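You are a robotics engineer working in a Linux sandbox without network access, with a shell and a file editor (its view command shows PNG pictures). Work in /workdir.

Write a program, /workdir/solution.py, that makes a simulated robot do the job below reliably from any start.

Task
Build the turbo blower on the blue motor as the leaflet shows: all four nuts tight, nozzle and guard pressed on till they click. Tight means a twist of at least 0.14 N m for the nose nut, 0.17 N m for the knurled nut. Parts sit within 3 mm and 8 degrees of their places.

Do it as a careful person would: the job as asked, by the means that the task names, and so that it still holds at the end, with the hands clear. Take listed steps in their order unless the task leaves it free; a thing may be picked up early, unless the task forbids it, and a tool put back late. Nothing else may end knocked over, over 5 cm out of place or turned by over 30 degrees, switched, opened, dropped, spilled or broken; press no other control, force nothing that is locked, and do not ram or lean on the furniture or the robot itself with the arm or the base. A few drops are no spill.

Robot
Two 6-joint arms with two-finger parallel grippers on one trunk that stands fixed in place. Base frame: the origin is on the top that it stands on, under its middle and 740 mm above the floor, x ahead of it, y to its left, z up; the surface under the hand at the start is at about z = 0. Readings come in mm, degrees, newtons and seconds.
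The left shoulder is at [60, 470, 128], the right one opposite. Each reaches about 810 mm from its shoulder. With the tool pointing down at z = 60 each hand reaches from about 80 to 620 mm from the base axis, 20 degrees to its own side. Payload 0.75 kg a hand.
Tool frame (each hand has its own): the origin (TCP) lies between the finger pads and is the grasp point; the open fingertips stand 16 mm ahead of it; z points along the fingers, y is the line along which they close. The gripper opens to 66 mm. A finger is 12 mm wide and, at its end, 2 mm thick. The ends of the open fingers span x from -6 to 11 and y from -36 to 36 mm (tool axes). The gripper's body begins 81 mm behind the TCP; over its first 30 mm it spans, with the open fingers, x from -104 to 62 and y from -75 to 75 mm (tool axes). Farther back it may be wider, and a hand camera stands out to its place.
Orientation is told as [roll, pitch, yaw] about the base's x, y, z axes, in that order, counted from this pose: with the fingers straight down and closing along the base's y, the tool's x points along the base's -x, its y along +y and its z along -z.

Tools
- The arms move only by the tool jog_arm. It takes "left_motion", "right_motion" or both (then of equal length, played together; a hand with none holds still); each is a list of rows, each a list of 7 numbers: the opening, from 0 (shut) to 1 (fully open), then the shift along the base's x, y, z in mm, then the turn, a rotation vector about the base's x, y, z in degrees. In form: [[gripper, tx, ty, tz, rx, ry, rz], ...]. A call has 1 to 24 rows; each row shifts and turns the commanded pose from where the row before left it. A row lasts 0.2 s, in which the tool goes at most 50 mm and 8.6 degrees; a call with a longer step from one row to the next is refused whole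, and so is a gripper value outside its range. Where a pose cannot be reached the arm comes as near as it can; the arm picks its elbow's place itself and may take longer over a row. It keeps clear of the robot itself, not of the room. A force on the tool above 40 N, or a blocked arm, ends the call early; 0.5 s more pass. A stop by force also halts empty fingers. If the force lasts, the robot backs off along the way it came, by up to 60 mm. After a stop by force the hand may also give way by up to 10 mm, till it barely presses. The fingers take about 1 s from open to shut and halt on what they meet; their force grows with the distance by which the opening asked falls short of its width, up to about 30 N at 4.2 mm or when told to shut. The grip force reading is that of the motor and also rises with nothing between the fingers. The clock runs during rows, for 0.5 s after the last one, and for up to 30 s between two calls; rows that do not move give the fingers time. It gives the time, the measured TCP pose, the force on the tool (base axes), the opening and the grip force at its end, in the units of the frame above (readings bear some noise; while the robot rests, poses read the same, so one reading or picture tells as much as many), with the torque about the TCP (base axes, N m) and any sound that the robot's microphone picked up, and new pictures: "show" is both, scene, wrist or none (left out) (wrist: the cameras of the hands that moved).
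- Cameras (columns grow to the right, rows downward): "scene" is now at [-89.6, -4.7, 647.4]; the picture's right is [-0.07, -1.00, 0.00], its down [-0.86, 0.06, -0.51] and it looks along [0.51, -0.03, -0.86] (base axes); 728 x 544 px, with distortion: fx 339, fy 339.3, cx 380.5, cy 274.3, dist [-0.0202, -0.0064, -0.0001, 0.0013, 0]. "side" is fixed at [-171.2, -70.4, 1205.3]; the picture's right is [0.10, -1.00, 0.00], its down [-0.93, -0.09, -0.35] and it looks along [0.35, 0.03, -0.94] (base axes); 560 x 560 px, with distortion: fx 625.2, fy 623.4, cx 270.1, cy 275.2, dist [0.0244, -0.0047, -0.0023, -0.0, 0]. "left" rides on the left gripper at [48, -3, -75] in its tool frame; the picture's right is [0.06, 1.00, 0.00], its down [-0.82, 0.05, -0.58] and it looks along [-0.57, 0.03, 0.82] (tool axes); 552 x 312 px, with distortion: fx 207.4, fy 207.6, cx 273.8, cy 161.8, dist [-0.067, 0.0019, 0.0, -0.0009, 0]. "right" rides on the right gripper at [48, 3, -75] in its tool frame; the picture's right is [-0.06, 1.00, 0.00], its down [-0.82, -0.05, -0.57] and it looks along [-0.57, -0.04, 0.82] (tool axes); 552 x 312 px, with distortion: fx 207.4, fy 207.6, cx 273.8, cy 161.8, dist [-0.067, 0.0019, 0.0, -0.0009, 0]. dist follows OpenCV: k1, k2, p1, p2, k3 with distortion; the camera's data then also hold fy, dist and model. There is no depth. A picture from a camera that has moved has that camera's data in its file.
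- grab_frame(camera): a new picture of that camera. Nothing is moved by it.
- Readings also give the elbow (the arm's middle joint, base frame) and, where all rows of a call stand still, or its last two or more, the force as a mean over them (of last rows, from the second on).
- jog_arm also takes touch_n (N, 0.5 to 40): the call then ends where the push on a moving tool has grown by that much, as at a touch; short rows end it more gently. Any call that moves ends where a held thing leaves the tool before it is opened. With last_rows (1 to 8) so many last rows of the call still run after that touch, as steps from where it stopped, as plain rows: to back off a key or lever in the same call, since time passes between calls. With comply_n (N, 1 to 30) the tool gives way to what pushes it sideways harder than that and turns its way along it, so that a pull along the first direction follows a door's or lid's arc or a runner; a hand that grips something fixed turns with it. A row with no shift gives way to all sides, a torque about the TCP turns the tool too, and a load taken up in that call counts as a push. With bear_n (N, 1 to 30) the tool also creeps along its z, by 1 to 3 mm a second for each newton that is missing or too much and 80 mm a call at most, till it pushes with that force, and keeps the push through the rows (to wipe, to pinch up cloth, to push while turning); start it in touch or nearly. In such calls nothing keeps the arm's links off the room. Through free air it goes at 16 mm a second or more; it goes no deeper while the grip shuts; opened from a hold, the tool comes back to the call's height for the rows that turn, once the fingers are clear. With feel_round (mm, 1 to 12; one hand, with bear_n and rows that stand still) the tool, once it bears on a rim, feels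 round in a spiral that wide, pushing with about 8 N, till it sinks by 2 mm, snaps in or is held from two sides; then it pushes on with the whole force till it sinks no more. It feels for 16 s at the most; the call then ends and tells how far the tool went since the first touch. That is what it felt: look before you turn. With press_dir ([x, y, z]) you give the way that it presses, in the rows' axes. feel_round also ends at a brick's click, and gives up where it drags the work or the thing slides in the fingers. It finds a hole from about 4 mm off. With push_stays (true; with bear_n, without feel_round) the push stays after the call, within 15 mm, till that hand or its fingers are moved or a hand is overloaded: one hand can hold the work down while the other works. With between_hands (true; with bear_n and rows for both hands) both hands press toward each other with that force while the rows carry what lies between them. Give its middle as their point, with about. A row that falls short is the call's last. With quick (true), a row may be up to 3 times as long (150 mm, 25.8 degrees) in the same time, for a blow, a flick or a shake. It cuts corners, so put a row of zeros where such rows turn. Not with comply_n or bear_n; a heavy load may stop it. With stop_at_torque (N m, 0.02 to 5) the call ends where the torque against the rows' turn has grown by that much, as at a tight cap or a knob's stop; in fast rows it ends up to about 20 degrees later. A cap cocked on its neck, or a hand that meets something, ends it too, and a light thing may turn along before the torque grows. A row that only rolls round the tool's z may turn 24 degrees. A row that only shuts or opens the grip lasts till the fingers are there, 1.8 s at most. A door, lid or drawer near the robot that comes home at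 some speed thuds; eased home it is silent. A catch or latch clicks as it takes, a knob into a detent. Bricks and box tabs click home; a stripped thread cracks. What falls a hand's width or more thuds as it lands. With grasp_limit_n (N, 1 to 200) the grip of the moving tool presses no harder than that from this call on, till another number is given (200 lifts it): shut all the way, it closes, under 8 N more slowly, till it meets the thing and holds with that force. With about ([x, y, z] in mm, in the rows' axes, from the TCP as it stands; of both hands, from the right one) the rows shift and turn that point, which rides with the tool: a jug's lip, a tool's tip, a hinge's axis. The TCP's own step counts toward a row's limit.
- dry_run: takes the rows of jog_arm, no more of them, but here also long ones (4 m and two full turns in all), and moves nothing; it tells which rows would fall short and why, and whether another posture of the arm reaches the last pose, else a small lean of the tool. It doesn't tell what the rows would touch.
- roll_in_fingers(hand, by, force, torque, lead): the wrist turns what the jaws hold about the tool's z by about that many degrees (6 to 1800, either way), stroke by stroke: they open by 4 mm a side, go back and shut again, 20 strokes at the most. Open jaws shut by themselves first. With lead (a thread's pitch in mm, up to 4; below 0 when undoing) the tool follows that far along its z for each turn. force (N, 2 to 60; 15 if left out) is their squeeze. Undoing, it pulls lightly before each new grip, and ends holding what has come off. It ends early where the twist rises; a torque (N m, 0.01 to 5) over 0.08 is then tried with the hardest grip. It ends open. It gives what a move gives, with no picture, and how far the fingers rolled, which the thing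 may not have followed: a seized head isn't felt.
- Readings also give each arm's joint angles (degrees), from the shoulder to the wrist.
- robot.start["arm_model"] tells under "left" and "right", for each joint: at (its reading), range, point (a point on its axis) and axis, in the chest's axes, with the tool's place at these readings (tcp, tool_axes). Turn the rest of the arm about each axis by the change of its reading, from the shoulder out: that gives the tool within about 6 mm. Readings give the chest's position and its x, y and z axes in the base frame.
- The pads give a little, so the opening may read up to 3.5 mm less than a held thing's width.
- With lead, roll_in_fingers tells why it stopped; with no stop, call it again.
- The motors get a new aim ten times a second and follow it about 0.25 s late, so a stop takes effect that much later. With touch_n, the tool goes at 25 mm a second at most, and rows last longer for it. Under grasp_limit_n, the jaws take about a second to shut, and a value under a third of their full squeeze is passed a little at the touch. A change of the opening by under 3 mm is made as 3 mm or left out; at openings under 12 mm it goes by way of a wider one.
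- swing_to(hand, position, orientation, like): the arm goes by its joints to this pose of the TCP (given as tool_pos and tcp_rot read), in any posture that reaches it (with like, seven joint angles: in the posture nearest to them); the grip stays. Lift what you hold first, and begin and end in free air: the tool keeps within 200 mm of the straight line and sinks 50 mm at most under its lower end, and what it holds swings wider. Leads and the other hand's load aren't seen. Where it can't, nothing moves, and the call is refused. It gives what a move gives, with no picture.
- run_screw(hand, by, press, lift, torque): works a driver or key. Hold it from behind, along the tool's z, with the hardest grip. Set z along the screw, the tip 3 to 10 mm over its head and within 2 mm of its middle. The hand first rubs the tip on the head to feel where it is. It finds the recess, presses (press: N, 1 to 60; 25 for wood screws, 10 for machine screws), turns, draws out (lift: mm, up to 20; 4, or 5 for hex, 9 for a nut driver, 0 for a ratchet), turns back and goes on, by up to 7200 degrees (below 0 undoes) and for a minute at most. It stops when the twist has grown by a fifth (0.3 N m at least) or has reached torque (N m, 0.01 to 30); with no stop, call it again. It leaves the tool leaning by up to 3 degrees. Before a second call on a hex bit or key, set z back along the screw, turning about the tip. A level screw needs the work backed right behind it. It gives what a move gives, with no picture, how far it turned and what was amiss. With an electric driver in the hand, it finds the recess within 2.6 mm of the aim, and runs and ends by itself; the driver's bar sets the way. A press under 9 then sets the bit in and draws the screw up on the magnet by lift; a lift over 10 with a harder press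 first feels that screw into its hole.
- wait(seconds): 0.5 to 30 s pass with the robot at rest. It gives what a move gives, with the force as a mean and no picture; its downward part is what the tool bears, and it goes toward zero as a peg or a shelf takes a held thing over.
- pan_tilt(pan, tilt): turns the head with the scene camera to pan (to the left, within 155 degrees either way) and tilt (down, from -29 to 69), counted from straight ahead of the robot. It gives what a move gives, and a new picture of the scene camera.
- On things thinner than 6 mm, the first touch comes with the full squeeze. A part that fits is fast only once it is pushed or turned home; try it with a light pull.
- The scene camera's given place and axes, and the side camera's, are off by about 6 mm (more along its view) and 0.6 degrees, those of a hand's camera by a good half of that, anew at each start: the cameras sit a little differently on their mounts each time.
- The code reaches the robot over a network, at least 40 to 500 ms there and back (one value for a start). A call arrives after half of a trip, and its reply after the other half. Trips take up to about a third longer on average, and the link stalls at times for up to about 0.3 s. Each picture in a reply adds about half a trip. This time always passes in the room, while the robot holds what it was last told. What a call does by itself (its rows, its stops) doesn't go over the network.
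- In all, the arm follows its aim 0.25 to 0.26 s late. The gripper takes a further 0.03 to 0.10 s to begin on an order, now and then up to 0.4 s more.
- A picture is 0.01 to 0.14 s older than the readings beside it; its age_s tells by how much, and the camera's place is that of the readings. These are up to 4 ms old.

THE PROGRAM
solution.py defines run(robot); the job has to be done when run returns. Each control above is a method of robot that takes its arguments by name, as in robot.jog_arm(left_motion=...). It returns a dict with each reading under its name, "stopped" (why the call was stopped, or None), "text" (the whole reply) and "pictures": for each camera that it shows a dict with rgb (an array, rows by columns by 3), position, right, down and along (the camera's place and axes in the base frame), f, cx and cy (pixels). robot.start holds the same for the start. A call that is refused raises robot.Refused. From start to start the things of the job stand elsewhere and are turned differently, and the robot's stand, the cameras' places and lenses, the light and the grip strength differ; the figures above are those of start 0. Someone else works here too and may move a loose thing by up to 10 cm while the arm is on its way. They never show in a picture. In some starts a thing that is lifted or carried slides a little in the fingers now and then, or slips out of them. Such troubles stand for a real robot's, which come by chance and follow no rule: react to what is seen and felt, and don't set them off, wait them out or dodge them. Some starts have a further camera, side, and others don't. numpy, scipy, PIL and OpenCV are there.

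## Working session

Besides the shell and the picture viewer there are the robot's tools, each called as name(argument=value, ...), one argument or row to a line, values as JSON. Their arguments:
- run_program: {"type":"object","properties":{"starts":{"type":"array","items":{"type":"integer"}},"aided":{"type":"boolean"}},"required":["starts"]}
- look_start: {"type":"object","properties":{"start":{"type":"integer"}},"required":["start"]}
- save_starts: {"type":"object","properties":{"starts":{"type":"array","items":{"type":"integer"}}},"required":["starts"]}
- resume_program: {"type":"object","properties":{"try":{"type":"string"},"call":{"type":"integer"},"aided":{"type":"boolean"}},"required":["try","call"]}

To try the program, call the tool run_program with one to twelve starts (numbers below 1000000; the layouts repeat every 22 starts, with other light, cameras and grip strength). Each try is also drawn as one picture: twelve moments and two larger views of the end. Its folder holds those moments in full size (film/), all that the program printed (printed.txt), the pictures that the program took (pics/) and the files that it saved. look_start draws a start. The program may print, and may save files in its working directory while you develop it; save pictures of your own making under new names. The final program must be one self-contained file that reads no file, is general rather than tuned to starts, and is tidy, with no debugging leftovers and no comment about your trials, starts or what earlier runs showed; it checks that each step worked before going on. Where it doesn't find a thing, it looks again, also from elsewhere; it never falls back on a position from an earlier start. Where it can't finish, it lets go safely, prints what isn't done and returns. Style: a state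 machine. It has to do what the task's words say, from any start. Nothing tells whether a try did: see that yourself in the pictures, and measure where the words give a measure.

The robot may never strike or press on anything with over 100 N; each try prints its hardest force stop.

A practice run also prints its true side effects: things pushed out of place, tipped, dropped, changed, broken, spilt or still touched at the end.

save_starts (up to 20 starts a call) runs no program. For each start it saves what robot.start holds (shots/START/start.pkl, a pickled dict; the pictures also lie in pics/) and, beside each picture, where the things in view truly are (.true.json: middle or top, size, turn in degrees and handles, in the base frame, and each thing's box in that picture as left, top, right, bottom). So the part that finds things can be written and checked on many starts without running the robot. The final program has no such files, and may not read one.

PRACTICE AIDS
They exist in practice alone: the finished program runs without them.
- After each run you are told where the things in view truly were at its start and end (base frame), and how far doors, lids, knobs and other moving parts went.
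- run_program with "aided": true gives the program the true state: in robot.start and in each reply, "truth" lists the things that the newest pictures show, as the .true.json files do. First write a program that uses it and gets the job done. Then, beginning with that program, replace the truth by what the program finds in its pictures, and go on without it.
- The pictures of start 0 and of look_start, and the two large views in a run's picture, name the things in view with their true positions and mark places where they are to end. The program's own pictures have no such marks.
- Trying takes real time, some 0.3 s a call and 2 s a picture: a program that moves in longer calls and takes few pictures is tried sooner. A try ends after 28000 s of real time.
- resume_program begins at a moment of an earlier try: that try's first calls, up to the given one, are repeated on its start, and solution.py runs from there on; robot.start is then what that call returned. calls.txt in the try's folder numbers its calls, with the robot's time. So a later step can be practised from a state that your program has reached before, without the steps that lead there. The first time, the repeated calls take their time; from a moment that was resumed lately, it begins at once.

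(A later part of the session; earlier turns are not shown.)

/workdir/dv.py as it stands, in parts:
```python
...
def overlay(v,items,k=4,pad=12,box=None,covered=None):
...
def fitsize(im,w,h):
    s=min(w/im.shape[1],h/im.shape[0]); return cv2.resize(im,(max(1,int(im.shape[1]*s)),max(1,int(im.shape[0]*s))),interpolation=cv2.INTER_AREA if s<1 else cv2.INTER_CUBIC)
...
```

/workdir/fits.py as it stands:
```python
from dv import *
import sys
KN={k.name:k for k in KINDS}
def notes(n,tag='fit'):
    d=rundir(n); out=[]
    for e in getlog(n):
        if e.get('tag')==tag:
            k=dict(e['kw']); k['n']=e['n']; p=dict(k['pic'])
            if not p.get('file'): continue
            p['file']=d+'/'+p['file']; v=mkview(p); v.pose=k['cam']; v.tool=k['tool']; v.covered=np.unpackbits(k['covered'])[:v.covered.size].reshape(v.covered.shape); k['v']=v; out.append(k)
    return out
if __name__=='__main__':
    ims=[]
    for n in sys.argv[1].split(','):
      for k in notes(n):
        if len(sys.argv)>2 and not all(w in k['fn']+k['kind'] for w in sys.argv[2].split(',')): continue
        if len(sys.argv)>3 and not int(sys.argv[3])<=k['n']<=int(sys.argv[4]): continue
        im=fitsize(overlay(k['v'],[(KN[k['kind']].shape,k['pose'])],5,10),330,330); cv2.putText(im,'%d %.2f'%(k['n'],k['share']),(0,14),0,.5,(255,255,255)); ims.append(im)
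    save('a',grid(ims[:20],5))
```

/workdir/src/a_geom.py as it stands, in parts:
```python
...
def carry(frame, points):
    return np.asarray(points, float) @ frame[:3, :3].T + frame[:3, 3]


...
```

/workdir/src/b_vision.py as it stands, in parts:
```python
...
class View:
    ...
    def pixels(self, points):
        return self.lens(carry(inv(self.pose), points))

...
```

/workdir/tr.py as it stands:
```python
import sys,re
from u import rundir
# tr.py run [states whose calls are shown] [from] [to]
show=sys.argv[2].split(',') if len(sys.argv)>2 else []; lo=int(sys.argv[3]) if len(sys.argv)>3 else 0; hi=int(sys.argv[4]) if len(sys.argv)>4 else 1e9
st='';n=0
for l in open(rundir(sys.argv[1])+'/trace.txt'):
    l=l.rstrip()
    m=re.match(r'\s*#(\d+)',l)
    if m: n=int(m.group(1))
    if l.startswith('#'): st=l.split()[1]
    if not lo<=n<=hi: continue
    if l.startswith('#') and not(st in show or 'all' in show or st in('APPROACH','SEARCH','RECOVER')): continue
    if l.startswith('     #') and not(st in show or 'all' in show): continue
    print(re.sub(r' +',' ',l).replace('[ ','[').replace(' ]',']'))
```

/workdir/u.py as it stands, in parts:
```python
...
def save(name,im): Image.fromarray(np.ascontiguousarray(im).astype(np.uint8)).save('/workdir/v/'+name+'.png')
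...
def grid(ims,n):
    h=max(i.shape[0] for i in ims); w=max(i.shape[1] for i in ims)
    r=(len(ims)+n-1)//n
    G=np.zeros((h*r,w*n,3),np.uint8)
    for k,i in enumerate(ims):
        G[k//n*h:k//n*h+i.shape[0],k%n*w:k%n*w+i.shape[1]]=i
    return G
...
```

```bash
cd /workdir && python tr.py 24_0 INSERT,RELEASE,CHECK 0 110; cat u.py dv.py devtruth.py devexp.py
```

```text
 stock pics/006_scene.png +casing[380 -274] +impeller[226 237] +guard[504 -430] +nozzle[247 -446] +collar[313 387] +vane[311 269] +vane[292 184] +vane[297 66] +vane[283 123] +vane[417 276] +vane[215 121] +nut[418 81] +nut[218 -294] +nut[256 -198] +nut[103 -339] +nut~[125 199] +sleeve[191 -63]
 stock pics/049_scene.png +casing[386 -278] +impeller[229 233] +guard[511 -435] +nozzle[252 -451] +collar[319 386] +vane[316 268] +vane[297 183] +vane[302 62] +vane[288 121] +vane[423 275] +vane[220 119] +nut[421 79] +nut[220 -296] +nut[260 -201] +nut[108 -343] +nut~[129 198] +sleeve[196 -66]
 stock pics/030_right.png +sleeve~[319 254]
 stock pics/038_right.png +vane[352 457]
#35 APPROACH foil bearing left 18 cpu 20
 stock pics/051_left.png +bearing[493 57] -bearing[423 80]
 examine foil bearing share 0.02 n 3 seen 0.98 [-5.1 20.3 0. -0. -0. 0.] at [418.2 100. 11.]
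#37 APPROACH foil bearing left 18 cpu 21
 examine foil bearing share 0.65 n 61 seen 1.00 [-0.4 -0.4 -0.9 -0. -0. -0.] at [492.9 56.4 10.1] TRUE c[495. 53. 11.] z[0. 22.] yaw -7 tilt 0
 sharpen foil bearing share 0.68 n 69 seen 1.00 [0.4 -0.1 -1.4 0. -0.1 -0.] at [493.3 56.2 8.6] TRUE c[495. 53. 11.] z[0. 22.] yaw -7 tilt 0
 in_hand foil bearing share 0.52 n 48 seen 1.00 [-0.4 -0.3 -0.2 0.1 -0.1 0.] near 0.52 far 0.62 [-6.2 1.5 -2.2 4.3 14.4 -0.4] at [474.8 62.3 56.5] TRUE c[477. 60. 57.] z[46. 69.] yaw -6 tilt 1
 in_hand foil bearing share 0.52 n 48 seen 1.00 [0. -0.1 -0.1 -0.3 0.1 0.4] near 0.52 far 0.57 [-3.6 0.5 0.3 1.5 10.6 1.7] at [319.6 -49. 174.8] TRUE c[322. -50. 177.] z[166. 188.] yaw -81 tilt 0
#47 INSERT foil bearing left 18 cpu 22
 #48 l rows 3 w 25.2 gf 15 F [15. -25. 5.] rel [0.2 0.1 107.6 -0.2 0.5 0.]
 #49 l rows 2 w 25.2 gf 15 F [-1. 2. -8.] rel [-0.9 -0.4 110.6 -0.1 0.7 0.1]
 #50 l rows 2 w 25.2 gf 14 F [-12. 21. -9.] rel [0.5 0.1 115.2 -0.1 0.5 0.1]
 #51 l rows 8 w 25.2 gf 15 F [14. -24. 4.] rel [0.2 -0.2 99.8 0. 0.8 -0.3]
 in_hand foil bearing share 0.55 n 51 seen 1.00 [-0. -0.2 -0.1 -0.5 0.1 0.6] near 0.55 far 0.65 [0.9 -0.1 0.7 -0.5 -2.3 -0.2] at [318.8 -48.8 159.] TRUE c[321. -50. 161.] z[150. 172.] yaw -82 tilt 0
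 #52 l rows 21 w 25.2 gf 15 F [0. -0. 6.] rel [3.2 -1.4 9.6 -0.5 -0.1 0.5]
 in_hand foil bearing share 0.70 n 87 seen 0.98 [-2.2 1.4 2.3 1.5 -1.5 -2.] near 0.48 far 0.70 [-2.2 1.4 2.3 1.5 -1.5 -2.] at [319.1 -49.1 71.1] TRUE c[320. -50. 76.] z[64. 88.] yaw -79 tilt 3
 #53 l rows 3 w 24.8 gf 14 F [-2. 4. -2.] rel [0.7 -0.1 4.3 1. -1.5 -1.5] {'bear_n': 4, 'feel_round': 3, 'press_dir': [0, 0, -1]} stopped in row 3 (left hand): it sank and bears again, or is held from two sides [0.0, 0.0, -5.9]
 in_hand foil bearing share 0.52 n 52 seen 1.00 [0.3 -0.1 0. -0.4 0.6 0.6] near 0.52 far 0.59 [0.1 0.4 -1.7 0.8 1. -0.9] at [319.2 -49.4 63.7] TRUE c[320. -50. 68.] z[56. 80.] yaw -79 tilt 3
#53 RELEASE foil bearing left 18 cpu 23
 #55 l rows 3 w 32.9 gf 0 F [5. -10. 1.] at [319. -46. 78.]
 #56 l rows 13 w 33.9 gf 0 F [-10. 19. -7.] at [318. -46. 180.]
#56 CHECK foil bearing left 18 cpu 23
 #57 l rows 1 w 33.9 gf 0 F [-10. 18. -6.] at [318. -46. 180.]
 on_motor foil bearing share 0.65 n 64 seen 1.00 [1.1 -0.2 0. -0. 0.1 -0.] near 0.65 far 0.77 [0.9 -0.4 14.1 0. 0.1 0.] at [319. -49.5 59.] TRUE c[320. -50. 68.] z[56. 80.] yaw -79 tilt 3
#58 APPROACH thrust collar left 17 cpu 24
 examine thrust collar share 0.83 n 123 seen 1.00 [0.4 0.2 2.2 0. 0. 0.] at [316.7 389.3 10.] TRUE c[321. 387. 8.] z[0. 16.] yaw 58 tilt 0
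 sharpen thrust collar share 0.87 n 109 seen 0.92 [0.1 0. 0.2 -0.2 -0.1 -0.] at [316.8 389.3 10.1] TRUE c[321. 387. 8.] z[0. 16.] yaw 58 tilt 0
 in_hand thrust collar share 0.78 n 90 seen 0.79 [0.3 -0.2 -0.6 0.3 1.5 -1.7] near 0.78 far 0.76 [0.2 -0.1 -0.8 0.8 1.8 -1.6] at [322.3 373.1 62.3] TRUE c[327. 371. 61.] z[53. 68.] yaw 58 tilt 0
 in_hand thrust collar share 0.81 n 87 seen 0.78 [-0. -0. -0.3 -1. -0.2 -0.1] near 0.81 far 0.81 [-0. -0.1 -0.6 -1.9 -1.5 1.] at [319.2 -48.1 173.1] TRUE c[321. -49. 174.] z[165. 183.] yaw -75 tilt 2
#68 INSERT thrust collar left 17 cpu 24
 #69 l rows 3 w 21.0 gf 30 F [11. -26. 4.] rel [-0.5 -1.1 84.5 -0.6 0.1 -0.1]
 #70 l rows 2 w 21.0 gf 30 F [-1. 5. 0.] rel [-0.4 -0.2 93.6 -0.3 0.1 0.]
 #71 l rows 2 w 21.0 gf 30 F [3. -8. 5.] rel [0.6 -0.2 85.3 -0.5 0.2 -0.]
 #72 l rows 2 w 21.0 gf 30 F [-8. 20. -8.] rel [0.6 -0.2 92.6 -0.3 0.2 -0.2]
 #73 l rows 7 w 21.0 gf 30 F [9. -26. 4.] rel [0.8 0.8 79.2 -0.2 0.1 0.]
 in_hand thrust collar share 0.74 n 79 seen 0.78 [-0. -0.1 -0.2 -0.6 -1. 1.] near 0.74 far 0.80 [0. -0. 0.2 -0.7 0.1 -0.3] at [319.6 -49.5 156.9] TRUE c[321. -50. 158.] z[149. 166.] yaw -75 tilt 2
 #74 l rows 18 w 21.0 gf 30 F [0. -4. 16.] rel [-0.2 2.9 8.6 -0.5 -0.7 1.2]
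 in_hand thrust collar share 0.74 n 77 seen 0.76 [0.6 -2.9 0.6 -6.7 -0.5 -1.6] near 0.51 far 0.74 [0.6 -2.9 0.6 -6.7 -0.5 -1.6] at [319.9 -49.3 87.4] TRUE c[321. -51. 89.] z[76. 101.] yaw -78 tilt 11
 #75 l rows 3 w 20.6 gf 30 F [3. -9. 4.] rel [-0.2 0.5 4.8 -4. -1.6 -1.5] {'bear_n': 4, 'feel_round': 3, 'press_dir': [0, 0, -1]} stopped in row 3 (left hand): it sank and bears again, or is held from two sides [-0.2, 1.2, -5.1]
 in_hand thrust collar share 0.69 n 71 seen 0.75 [0. -0.6 0.7 0.7 -0.1 0.3] near 0.69 far 0.70 [-0. -0.4 1.1 4.5 1.6 -0.] at [319.7 -48.5 83.5] TRUE c[321. -50. 85.] z[76. 94.] yaw -84 tilt 3
!! the thrust collar does not go in
#75 RECOVER thrust collar left 17 cpu 25
 in_hand thrust collar share 0.73 n 75 seen 0.75 [0.1 0. 0.6 0.4 -0.6 0.8] near 0.73 far 0.77 [-0. 0. 1. 0.6 -0.6 0.7] at [319.9 -47.4 171.2] TRUE c[322. -48. 172.] z[163. 181.] yaw -158 tilt 2
#80 INSERT thrust collar left 17 cpu 25
 #81 l rows 3 w 20.6 gf 30 F [14. -20. 3.] rel [-1.1 -1.7 86.2 -0.4 -0.3 0.3]
 #82 l rows 2 w 20.6 gf 30 F [0. 0. -7.] rel [0.6 -0.1 93.1 -0.5 -0.3 0.1]
 #83 l rows 7 w 20.6 gf 30 F [14. -20. 4.] rel [0.9 0.7 79.9 -0.6 -0.2 -0.1]
 in_hand thrust collar share 0.75 n 77 seen 0.75 [0.1 0. 0.2 0.3 -0.3 0.4] near 0.75 far 0.70 [-0.9 0. 2.2 0.4 2.1 -2.1] at [317.8 -48.7 158.2] TRUE c[320. -50. 159.] z[150. 167.] yaw -158 tilt 1
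 #84 l rows 18 w 20.6 gf 30 F [6. -5. 16.] rel [-0.7 1.7 7.5 0.8 -0.3 0.3]
 in_hand thrust collar share 0.66 n 73 seen 0.75 [0.8 -2. -2.5 -7.5 -2.5 0.4] near 0.44 far 0.66 [0.8 -2. -2.5 -7.5 -2.5 0.4] at [318.9 -49.1 83.2] TRUE c[320. -51. 86.] z[75. 98.] yaw -161 tilt 10
 #85 l rows 3 w 20.6 gf 30 F [8. -10. 7.] rel [0.7 -0.5 0.5 -5.9 -1.9 0.9] {'bear_n': 4, 'feel_round': 3, 'press_dir': [0, 0, -1]} stopped in row 3 (left hand): it sank and bears again, or is held from two sides [-0.5, 1.3, -4.7]
 in_hand thrust collar share 0.52 n 56 seen 0.74 [-0.2 -0.2 -0. 0.4 0.6 -0.5] near 0.52 far 0.59 [-0.1 -0.1 0. 1.1 0.8 -0.4] at [318.8 -48. 78.3] TRUE c[320. -50. 81.] z[73. 90.] yaw -161 tilt 2
#85 RELEASE thrust collar left 17 cpu 25
 #87 l rows 3 w 30.8 gf 0 F [3. -4. 0.] at [320. -43. 94.]
 #88 l rows 11 w 30.8 gf 0 F [0. -2. -8.] at [320. -43. 176.]
#88 CHECK thrust collar left 17 cpu 25
 #89 l rows 1 w 30.8 gf 0 F [1. -2. -8.] at [320. -43. 176.]
 on_motor thrust collar share 0.82 n 112 seen 1.00 [-0.4 -0.3 0.6 0. -0.3 -0.] near 0.82 far 0.85 [-0.3 -0.3 2.4 -0. -0.9 0.] at [319.4 -48.4 78.4] TRUE c[320. -50. 81.] z[73. 90.] yaw -161 tilt 2
#90 APPROACH diffuser vane left 16 cpu 26
 examine diffuser vane share 0.83 n 54 seen 1.00 [-0.7 0. 0. 0. -0. -0.4] at [295. 181.5 11.8] TRUE c[298. 180. 12.] z[0. 24.] yaw 89 tilt 0
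 sharpen diffuser vane share 0.75 n 49 seen 1.00 [0.1 0.2 0. -0. -0. -0.2] at [294.8 181.7 11.8] TRUE c[298. 180. 12.] z[0. 24.] yaw 89 tilt 0
 in_hand diffuser vane share 0.52 n 34 seen 1.00 [0.1 -0. 0. -0.1 -0.4 1.1] near 0.52 far 0.58 [0.9 -0. -0.6 -0.1 -1.5 1.3] at [293.1 181.2 67.9] TRUE c[296. 180. 68.] z[56. 80.] yaw 90 tilt 1
 in_hand diffuser vane share 0.77 n 50 seen 1.00 [0.2 -0.1 -0.2 0.3 -0.1 0.5] near 0.77 far 0.77 [0.6 0.1 -0.7 0.7 -0.6 0.7] at [289.6 0.8 106.3] TRUE c[291. -1. 108.] z[94. 122.] yaw 176 tilt 7
#99 INSERT diffuser vane left 16 cpu 27
 #100 l rows 3 w 6.6 gf 30 F [1. -1. 5.] rel [7.2 -0.9 11.7 -0.1 -7. 0.2]
 #101 l rows 2 w 6.6 gf 30 F [-10. 20. -4.] rel [7.9 -0.5 11. -0.4 -7.2 -0.]
 #102 l rows 6 w 6.3 gf 30 F [10. -14. 15.] rel [7.1 0.1 4.8 -0.2 -6.7 -0.2]
 #103 l rows 6 w 6.3 gf 31 F [-14. 22. -3.] rel [-0.8 -0. 2. -0.3 -7.1 -0.2]
 #104 l rows 4 w 6.3 gf 30 F [12. -20. 5.] rel [-2.3 0.2 1. 0.4 0.2 0.4]
 #105 l rows 3 w 6.3 gf 30 F [14. -21. 3.] rel [-2.2 -0.1 0.6 0.5 0.6 0.6]
 #106 l rows 4 w 6.3 gf 30 F [-10. 20. 1.] rel [-2.2 -0.2 0.5 0.2 0.4 0.3]
 #107 l rows 2 w 6.3 gf 30 F [10. -19. 5.] rel [-1.5 0.3 -0.3 0.3 0.4 0.1]
 in_hand diffuser vane share 0.68 n 44 seen 1.00 [3.9 -0.3 -0.9 -1. -7.7 3.7] near 0.46 far 0.68 [3.9 -0.3 -0.9 -1. -7.7 3.7] at [295.4 -1.5 86.5] TRUE c[298. -3. 89.] z[76. 103.] yaw 175 tilt 5
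#107 RELEASE diffuser vane left 16 cpu 27
 #108 l rows 3 w 14.3 gf 0 F [6. -13. 0.] at [293. -1. 107.]
 #109 l rows 3 w 14.3 gf 0 F [-1. 3. -7.] at [292. -1. 128.]
#109 CHECK diffuser vane left 16 cpu 27
 #110 l rows 1 w 14.3 gf 0 F [-0. 2. -6.] at [291. -1. 129.]
 on_motor diffuser vane share 0.78 n 51 seen 1.00 [2.2 -1.6 -6.3 -3.2 2.4 -0.4] near 0.52 far 0.78 [2.2 -1.6 -6.3 -3.2 2.4 -0.4] at [293.3 -0.6 81.5] TRUE c[298. -3. 88.] z[76. 100.] yaw 175 tilt 0
import pickle, json, numpy as np, cv2, glob, os
from PIL import Image
def load(s): return pickle.load(open(f'/workdir/shots/{s}/start.pkl','rb'))
def truth(s):
    T={}
    for f in glob.glob(f'/workdir/shots/{s}/pics/*.true.json'):
        for t in json.load(open(f))['things']:
            T[(t['name'],tuple(t['centre']))]=t
    return list(T.values())
def save(name,im): Image.fromarray(np.ascontiguousarray(im).astype(np.uint8)).save('/workdir/v/'+name+'.png')
def up(im,k): return cv2.resize(im,None,fx=k,fy=k,interpolation=cv2.INTER_CUBIC)
def grid(ims,n):
    h=max(i.shape[0] for i in ims); w=max(i.shape[1] for i in ims)
    r=(len(ims)+n-1)//n
    G=np.zeros((h*r,w*n,3),np.uint8)
    for k,i in enumerate(ims):
        G[k//n*h:k//n*h+i.shape[0],k%n*w:k%n*w+i.shape[1]]=i
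    return G
def cam_K(p): return np.array([[p['f'],0,p['cx']],[0,p['fy'],p['cy']],[0,0,1.]])
def cam_R(p): return np.array([p['right'],p['down'],p['along']],float).T
def pproj(p,X):
    X=np.atleast_2d(np.array(X,float)); Y=(X-np.array(p['position']))@cam_R(p)
    return cv2.projectPoints(Y,np.zeros(3),np.zeros(3),cam_K(p),np.array(p['dist'],float))[0][:,0]
def pback(p,uv,z=0):
    n=cv2.undistortPoints(np.array(uv,float).reshape(-1,1,2),cam_K(p),np.array(p['dist'],float))[:,0]
    d=np.c_[n,np.ones(len(n))]@cam_R(p).T; o=np.array(p['position'])
    return o+d*((z-o[2])/d[:,2])[:,None]
def topview(p,z,x0,x1,y0,y1,res):
    xs=np.arange(x1,x0,-res); ys=np.arange(y1,y0,-res)
    X,Y=np.meshgrid(xs,ys,indexing='ij')
    uv=pproj(p,np.c_[X.ravel(),Y.ravel(),np.full(X.size,z)]).reshape(*X.shape,2).astype(np.float32)
    return cv2.remap(p['rgb'],uv[...,0],uv[...,1],cv2.INTER_CUBIC)
def loadpic(f):
    p=json.load(open(f+'.json')); p['rgb']=np.array(Image.open(f+'.png').convert('RGB')); return p
def rundir(n):
    if isinstance(n,str) and '_' in n:
        a,b=n.split('_'); return sorted(glob.glob(f'/workdir/runs/{int(a):03d}_start{b}')+glob.glob(f'/workdir/runs/{int(a):03d}_start{b}_*'))[0]
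    return sorted(glob.glob(f'/workdir/runs/{int(n):03d}_*'))[0]
def getlog(n):
    d=rundir(n); L=[]
    with open(d+'/log.pkl','rb') as f:
        while True:
            try: L.append(pickle.load(f))
            except Exception: break
    for e in L:
        if 'r' in e:
            for p in e['r']['pictures'].values():
                if p['file']: p['file']=d+'/'+p['file']
    return L
def rgb(p):
    if 'rgb' not in p: p['rgb']=np.array(Image.open(p['file']).convert('RGB'))
    return p['rgb']
import glob as _g
from ef import *
import ef as _ef
for _f in sorted(_g.glob('/workdir/src/[a-y]_*.py')): exec(compile(open(_f).read(),_f,'exec'))
def mkview(p): rgb(p); return View(p)
def overlay(v,items,k=4,pad=12,box=None,covered=None):
    im=up((np.clip(v.colour,0,1)*255).astype(np.uint8),k); A=[]
    for shape,T in items:
        tc=inv(v.pose)@T; e=shape.edges(inv(tc)[:3,3]); at,n=e.in_picture(v,tc); ok=v.shows(at,covered); A.append(at)
        if ok.sum():
            o,f=find_steps(v,at,n,e.cue,1.5); good=f&(abs(o)<.8)
            draw(im,at[ok&good],k,(0,255,255),1); draw(im,at[ok&~good],k,(255,0,255),1)
    if box is None:
        A=np.vstack(A); box=[*(A.min(0)-pad),*(A.max(0)+pad)]
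    b=np.clip(np.array(box),0,[v.colour.shape[1]-1,v.colour.shape[0]-1]*2).astype(int)*k
    return im[b[1]:max(b[3],b[1]+4),b[0]:max(b[2],b[0]+4)]
def fitsize(im,w,h):
    s=min(w/im.shape[1],h/im.shape[0]); return cv2.resize(im,(max(1,int(im.shape[1]*s)),max(1,int(im.shape[0]*s))),interpolation=cv2.INTER_AREA if s<1 else cv2.INTER_CUBIC)
def search_xy(v,shape,T,half,step,covered=None,yaws=(0,)):
    a=np.arange(-half,half+.01,step); best=(-9,None)
    for y in yaws:
        U=T.copy(); U[:3,:3]=rz(y)@T[:3,:3]; e=shape.edges(carry(inv(U),v.pose[:3,3])); e=e[::max(1,len(e.points)//70)]
        F=np.array([shift(x,y)@U for x in a for y in a]); s=edge_scores(v,e,F,covered)
        if s.max()>best[0]: best=(s.max(),F[s.argmax()])
    return best
TRUE_NAMES={'foil bearing':BEARING,'thrust collar':COLLAR,'small impeller':IMPELLER,'spacer sleeve':SLEEVE,'diffuser vane':VANE,'scroll casing':CASING,'nose nut':NOSE_NUT,'knurled nut':KNURLED_NUT,'inlet nozzle':NOZZLE,'inlet guard':GUARD}
def true_thing(t):
    k=TRUE_NAMES[t['name']]; x,y,z=t['centre']; yaw=t['yaw']
    if k is CASING: x,y=t['handles'][0][:2]; yaw+=90
    if t['tilt']>45 and t['tilt']<135: R=rz(yaw)@k.rests[-1]
    else: R=rz(yaw)
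    T=k.resting(R,x,y); T[2,3]+=t['foot_top_z'][0] if t['foot_top_z'][0]>3 or t['foot_top_z'][0]<-3 else 0
    return Thing(k,T,3)
class Dev(Builder):
    def stop(s): return len(s.steps)<=CFG.get('until',-1) or s.state.name in CFG.get('stop','').split(',')
```

```bash
cd /workdir && python tr.py 24_3 INSERT,RECOVER 45 170 | cut -c1-230; python tr.py 24_0 INSERT 115 140 | cut -c1-230
```

```text
 #45 l rows 3 w 25.2 gf 14 F [12. -21. 7.] rel [0.7 1.3 109.7 0.5 0.1 -0.1]
 #46 l rows 2 w 25.2 gf 15 F [-10. 18. -9.] rel [-0. -0. 109.9 0.3 -0. -0.1]
 #47 l rows 8 w 25.2 gf 14 F [12. -19. 5.] rel [-1.5 -0.8 98.7 0.5 0.1 -0.3]
 in_hand foil bearing share 0.83 n 110 seen 1.00 [-0.1 0. -0.1 -0. 0.2 -0.] near 0.83 far 0.84 [-0.1 0. -0.2 -0.1 0.3 0.] at [323.1 50.2 157.8] TRUE c[320. 49. 161.] z[150. 173.] yaw 126 tilt 1
 #48 l rows 21 w 25.2 gf 14 F [2. -2. 5.] rel [-0.8 0.3 -0.5 0.5 0.3 0.]
 in_hand foil bearing share 0.63 n 81 seen 1.00 [-8.6 5.7 -3.7 10.9 16.8 -1.1] near 0.43 far 0.63 [-8.6 5.7 -3.7 10.9 16.8 -1.1] at [318. 54.9 54.5] TRUE c[320. 50. 62.] z[51. 73.] yaw 126 tilt 1
 on_motor foil bearing share 0.57 n 78 seen 1.00 [-0.5 -0.8 -0.1 0.1 0.2 0.] near 0.57 far 0.61 [2.3 -1.4 8.2 1.3 2.5 0.] at [323.6 50.4 58.9] TRUE c[320. 50. 59.] z[48. 70.] yaw 126 tilt 0
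#52 APPROACH thrust collar left 17 cpu 22
 examine thrust collar share 0.74 n 138 seen 1.00 [-1.1 0.3 1.3 0.1 -0.2 -0.] at [171.4 212.8 9.1] TRUE c[169. 212. 8.] z[0. 16.] yaw 92 tilt 0
 sharpen thrust collar share 0.70 n 126 seen 0.96 [0.9 -0.5 -2.7 -0. -0.1 0.] at [172.3 212.3 6.4] TRUE c[169. 212. 8.] z[0. 16.] yaw 92 tilt 0
!! stopped in row 5 (left hand): the held thing left the tool; the commanded pose is now the measured one
#60 RECOVER thrust collar left 17 cpu 22
 #62 l rows 3 w 0.0 gf 23 F [-1. 2. -1.] rel [1.1 -0.1 42.3 -0.7 -0.4 0.]
 #63 l rows 8 w 0.0 gf 23 F [2. 0. -9.] at [175. 213. 109.]
#64 SEARCH thrust collar left 17 cpu 23
 stock pics/088_scene.png +collar[173 216]
#67 APPROACH thrust collar left 17 cpu 25
 examine thrust collar share 0.69 n 131 seen 1.00 [-1. 0.3 0.9 0.1 -0.2 -0.] at [173. 215.2 8.7] TRUE c[170. 214. 8.] z[0. 16.] yaw 93 tilt 0
 sharpen thrust collar share 0.73 n 133 seen 0.96 [1. -0.4 -2.4 -0.1 -0.1 0.] at [174. 214.8 6.3] TRUE c[170. 214. 8.] z[0. 16.] yaw 93 tilt 0
 in_hand thrust collar share 0.73 n 123 seen 0.89 [0.4 -0. -1.3 -0.2 -0.1 0.] near 0.73 far 0.75 [0.6 -0. -1.8 -0.3 -0.5 -0.] at [173.3 212.7 64.2] TRUE c[170. 212. 65.] z[58. 73.] yaw 93 tilt 0
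 in_hand thrust collar share 0.66 n 111 seen 0.89 [0.2 -0. -0.4 0.5 -0.4 0.] near 0.66 far 0.66 [0.3 0. -0.7 0.8 -0.7 0.] at [323.7 51.7 172.1] TRUE c[319. 50. 174.] z[166. 182.] yaw 142 tilt 1
#78 INSERT thrust collar left 17 cpu 26
 #79 l rows 3 w 21.0 gf 30 F [12. -21. 6.] rel [0.5 0.7 88.9 0.2 -0. -0.]
 #80 l rows 2 w 21.0 gf 30 F [-10. 16. -7.] rel [-0.1 -0.5 88.4 0.2 0.1 -0.]
 #81 l rows 7 w 21.0 gf 30 F [13. -20. 4.] rel [-0.4 -0.2 74.2 0.3 0.1 0.1]
 in_hand thrust collar share 0.71 n 120 seen 0.89 [0.1 0. -0.1 0.2 -0.3 0.] near 0.71 far 0.71 [0.1 0. -0.2 0.4 -0.5 0.] at [324. 50.5 152.] TRUE c[320. 49. 154.] z[146. 162.] yaw 142 tilt 1
 #82 l rows 18 w 21.0 gf 30 F [3. -6. 14.] rel [0.3 0.3 -2.4 0.2 -0.2 0.1]
 in_hand thrust collar share 0.64 n 105 seen 0.88 [0.1 0.2 0.3 0.6 -1.1 0.] near 0.64 far 0.63 [0.1 0.2 0.6 0.9 -1.9 0.2] at [324.3 51.2 76.] TRUE c[320. 50. 78.] z[70. 86.] yaw 142 tilt 0
 on_motor thrust collar share 0.76 n 142 seen 1.00 [-0.4 0.6 -0.4 -0.2 -0.2 0.] near 0.76 far 0.76 [-0. 0.6 -1.8 -0.4 -0.7 -0.] at [323.3 51.4 77.4] TRUE c[320. 50. 78.] z[70. 86.] yaw 142 tilt 0
#86 APPROACH diffuser vane left 16 cpu 28
 examine diffuser vane share 0.80 n 52 seen 1.00 [-0.9 -0.5 0. -0. -0. -1.9] at [449.3 342.4 11.8] TRUE c[446. 341. 12.] z[0. 24.] yaw 87 tilt 0
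 sharpen diffuser vane share 0.75 n 49 seen 1.00 [0. 0.1 -0.8 0.1 0.1 -0.3] at [449.3 342.4 11.] TRUE c[446. 341. 12.] z[0. 24.] yaw 87 tilt 0
 in_hand diffuser vane share 0.75 n 49 seen 1.00 [1.2 -0. 1.5 0.2 -10.8 -1.5] near 0.55 far 0.75 [1.2 -0. 1.5 0.2 -10.8 -1.5] at [450.4 341. 71.4] TRUE c[448. 341. 70.] z[58. 82.] yaw 87 tilt 0
 in_hand diffuser vane share 0.80 n 52 seen 1.00 [-0.4 0.1 0.3 -0.1 -0.4 -0.5] near 0.80 far 0.78 [-0.5 0. 1.9 -0.1 -1. -0.7] at [296.6 99.6 106.2] TRUE c[290. 99. 105.] z[92. 118.] yaw 176 tilt 4
#95 INSERT diffuser vane left 16 cpu 30
 #96 l rows 3 w 6.3 gf 30 F [2. -2. 5.] rel [7.3 -1.5 11.1 -0.3 -7.4 -0.2]
 #97 l rows 2 w 6.3 gf 30 F [-6. 13. -1.] rel [8. 0.5 10.3 -0.3 -7.3 0.2]
 #98 l rows 6 w 6.3 gf 30 F [4. -4. 22.] rel [5.6 1.1 9.4 0.5 -6.2 0.2]
 #99 l rows 6 w 6.3 gf 31 F [-7. 11. 4.] rel [-2.9 -0.2 6.2 0.1 -6.7 -0.]
 #100 l rows 4 w 6.3 gf 30 F [7. -10. 9.] rel [-3.5 0. 8.2 1.1 0.9 0.]
 #101 l rows 3 w 6.3 gf 30 F [10. -12. 8.] rel [-3.5 -0. 8.4 1.3 1.3 0.2]
 #102 l rows 3 w 5.9 gf 30 F [-6. 14. 11.] rel [-5.9 0.3 6.9 0.8 1.2 0.1]
 #103 l rows 2 w 5.9 gf 30 F [12. -12. 7.] rel [-5.7 -0.1 6.9 1.1 1.3 0.4]
 in_hand diffuser vane share 0.22 n 14 seen 0.98 [2.1 -0.3 0.1 0.3 0. 1.] near 0.22 far 0.30 [1.3 -0.2 0.3 0. 5.5 0.] at [305.6 98. 95.] TRUE c[295. 97. 92.] z[76. 109.] yaw 175 tilt 20
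 on_motor diffuser vane share 0.78 n 35 seen 1.00 [-0.3 -0. 3. -0.2 -3.9 2.6] near 0.62 far 0.78 [-0.3 -0. 3. -0.2 -3.9 2.6] at [302.5 98. 90.8] TRUE c[295. 97. 92.] z[76. 109.] yaw 175 tilt 20
#107 APPROACH diffuser vane left 15 cpu 31
 examine diffuser vane share 0.71 n 46 seen 1.00 [0.3 -0.3 -0.7 0. -0. -1.8] at [300.8 444.1 11.1] TRUE c[298. 443. 12.] z[0. 24.] yaw 29 tilt 0
 sharpen diffuser vane share 0.77 n 50 seen 1.00 [0.4 0.3 -1.2 0. 0. 1.] at [301. 444.6 9.9] TRUE c[298. 443. 12.] z[0. 24.] yaw 29 tilt 0
 in_hand diffuser vane share 0.51 n 33 seen 1.00 [-0.5 -0. -0.3 -0.3 0. -0.8] near 0.51 far 0.58 [0.6 -0.1 -1.5 -0.6 -1.3 -1.1] at [299. 443.4 67.1] TRUE c[297. 442. 69.] z[57. 81.] yaw 28 tilt 0
 in_hand diffuser vane share 0.72 n 47 seen 1.00 [0.4 -0.4 -0. 0.4 -0.6 1.7] near 0.72 far 0.74 [0.5 -0.3 -0.1 0.7 -1.1 1.4] at [376.8 69.9 103.9] TRUE c[372. 68. 106.] z[92. 120.] yaw 74 tilt 7
#116 INSERT diffuser vane left 15 cpu 32
 #117 l rows 3 w 7.0 gf 30 F [14. -21. 2.] rel [8.7 0.9 10. 0.4 -7.4 -0.1]
 #118 l rows 2 w 7.0 gf 31 F [-13. 17. -5.] rel [7.6 -0.3 12.9 0.2 -7.2 0.]
 #119 l rows 6 w 7.0 gf 29 F [7. -10. 14.] rel [7.1 0.3 4.8 0.4 -7.1 -0.1]
 #120 l rows 6 w 7.0 gf 30 F [-12. 20. -3.] rel [1.1 -0.4 1.9 0.5 -7.5 0.1]
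 #121 l rows 4 w 7.0 gf 30 F [14. -19. 1.] rel [0.1 -0.1 -1.9 0.2 -0.3 -0.1]
 #122 l rows 3 w 7.0 gf 30 F [14. -19. 1.] rel [0.9 0.3 -2.2 0. 0. -0.2]
 #123 l rows 4 w 7.0 gf 30 F [-12. 19. -2.] rel [0.1 -0.2 -2.2 0.2 -0.2 -0.1]
 #124 l rows 2 w 7.0 gf 30 F [8. -11. 1.] rel [0.1 -0.2 -2. 0.2 -0.2 -0.]
 in_hand diffuser vane share 0.62 n 40 seen 1.00 [0.2 -0.1 0. 0.2 0. 1.3] near 0.62 far 0.74 [3.4 -0.3 -2.9 0. -4.4 1.8] at [375.4 62.7 86.] TRUE c[371. 61. 88.] z[76. 101.] yaw 72 tilt 1
 on_motor diffuser vane share 0.58 n 38 seen 1.00 [-0.8 -0.4 -0.3 0.1 -0.1 1.6] near 0.58 far 0.71 [2. -0.3 -3.3 0.4 -4.3 2.4] at [374.9 61.8 87.5] TRUE c[371. 61. 88.] z[76. 100.] yaw 72 tilt 0
 in_hand diffuser vane share 0.86 n 56 seen 1.00 [0.4 0. 2.7 0.3 -9.9 1.2] near 0.65 far 0.86 [0.4 0. 2.7 0.3 -9.9 1.2] at [284. 118.4 68.9] TRUE c[287. 119. 66.] z[54. 78.] yaw 64 tilt 0
 in_hand diffuser vane share 0.85 n 55 seen 1.00 [0. 0.1 0.1 0. -0. -0.2] near 0.85 far 0.76 [0.6 -0. -0.1 -0.1 -1.5 -0.2] at [136.6 61.8 36.5] TRUE c[140. 61. 35.] z[20. 49.] yaw -1 tilt 10
#124 APPROACH diffuser vane left 15 cpu 30
 examine diffuser vane share 0.94 n 61 seen 1.00 [0.7 -0.3 -0.3 0. -0. 0.9] at [135. 57.8 11.5] TRUE c[137. 57. 12.] z[0. 24.] yaw 1 tilt 0
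 sharpen diffuser vane share 0.69 n 45 seen 1.00 [-0.3 0.3 -0.7 -0.1 0. -0.6] at [134.8 58.1 10.7] TRUE c[137. 57. 12.] z[0. 24.] yaw 1 tilt 0
 in_hand diffuser vane share 0.69 n 31 seen 1.00 [-1.2 -0. 2.7 0. -5.9 1.1] near 0.52 far 0.69 [-1.2 -0. 2.7 0. -5.9 1.1] at [132.9 57. 70.2] TRUE c[138. 57. 68.] z[56. 80.] yaw 1 tilt 0
 in_hand diffuser vane share 0.65 n 42 seen 1.00 [-0.1 0.1 0.1 0.3 -0. -0.7] near 0.65 far 0.67 [1.5 -0.1 2.3 -0.1 -9.7 0.2] at [264.2 -41.6 106.8] TRUE c[263. -45. 105.] z[92. 117.] yaw -134 tilt 2
#135 INSERT diffuser vane left 15 cpu 31
 #136 l rows 3 w 6.6 gf 30 F [0. -3. 5.] rel [6.9 0.6 11.8 -0.2 -6.9 0.1]
 #137 l rows 2 w 6.6 gf 30 F [5. -8. 7.] rel [7.5 -0.2 10.2 -0.4 -7. 0.2]
 #138 l rows 6 w 6.6 gf 30 F [9. -19. 12.] rel [7.6 0.1 10.2 0.3 -7.2 0.2]
 #139 l rows 6 w 6.6 gf 30 F [7. -26. 9.] rel [2.7 -0.8 10. 0.6 -7.7 -0.2]
 #140 l rows 4 w 6.6 gf 30 F [-9. 26. 1.] rel [-1.9 0.3 3.3 0.3 -0.1 0.]
```

```bash
cd /workdir && cat > cmpfit.py <<'E'
from fits import *
# cmpfit.py run filter from to : near / far overlays and the bare crop
ims=[]
for n in sys.argv[1].split(','):
  for k in notes(n):
    if not all(w in k['fn']+k['kind'] for w in sys.argv[2].split(',')): continue
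    if len(sys.argv)>3 and not int(sys.argv[3])<=k['n']<=int(sys.argv[4]): continue
    sh=KN[k['kind']].shape; v=k['v']
    A=v.pixels(carry(k['pose'],KN[k['kind']].points)); box=[*(A.min(0)-10),*(A.max(0)+10)]
    ims.append(fitsize(overlay(v,[],6,10,box),270,400)); cv2.putText(ims[-1],'%d'%k['n'],(0,14),0,.5,(255,255,255))
    for T,s in k['both']:
        im=fitsize(overlay(v,[(sh,T)],6,10,box),270,400); cv2.putText(im,'%.2f'%s,(0,14),0,.5,(255,255,255)); ims.append(im)
save('a',grid(ims[:18],6))
E
python cmpfit.py 24_0 in_hand,vane 95 135
```

```text
(no output)
```

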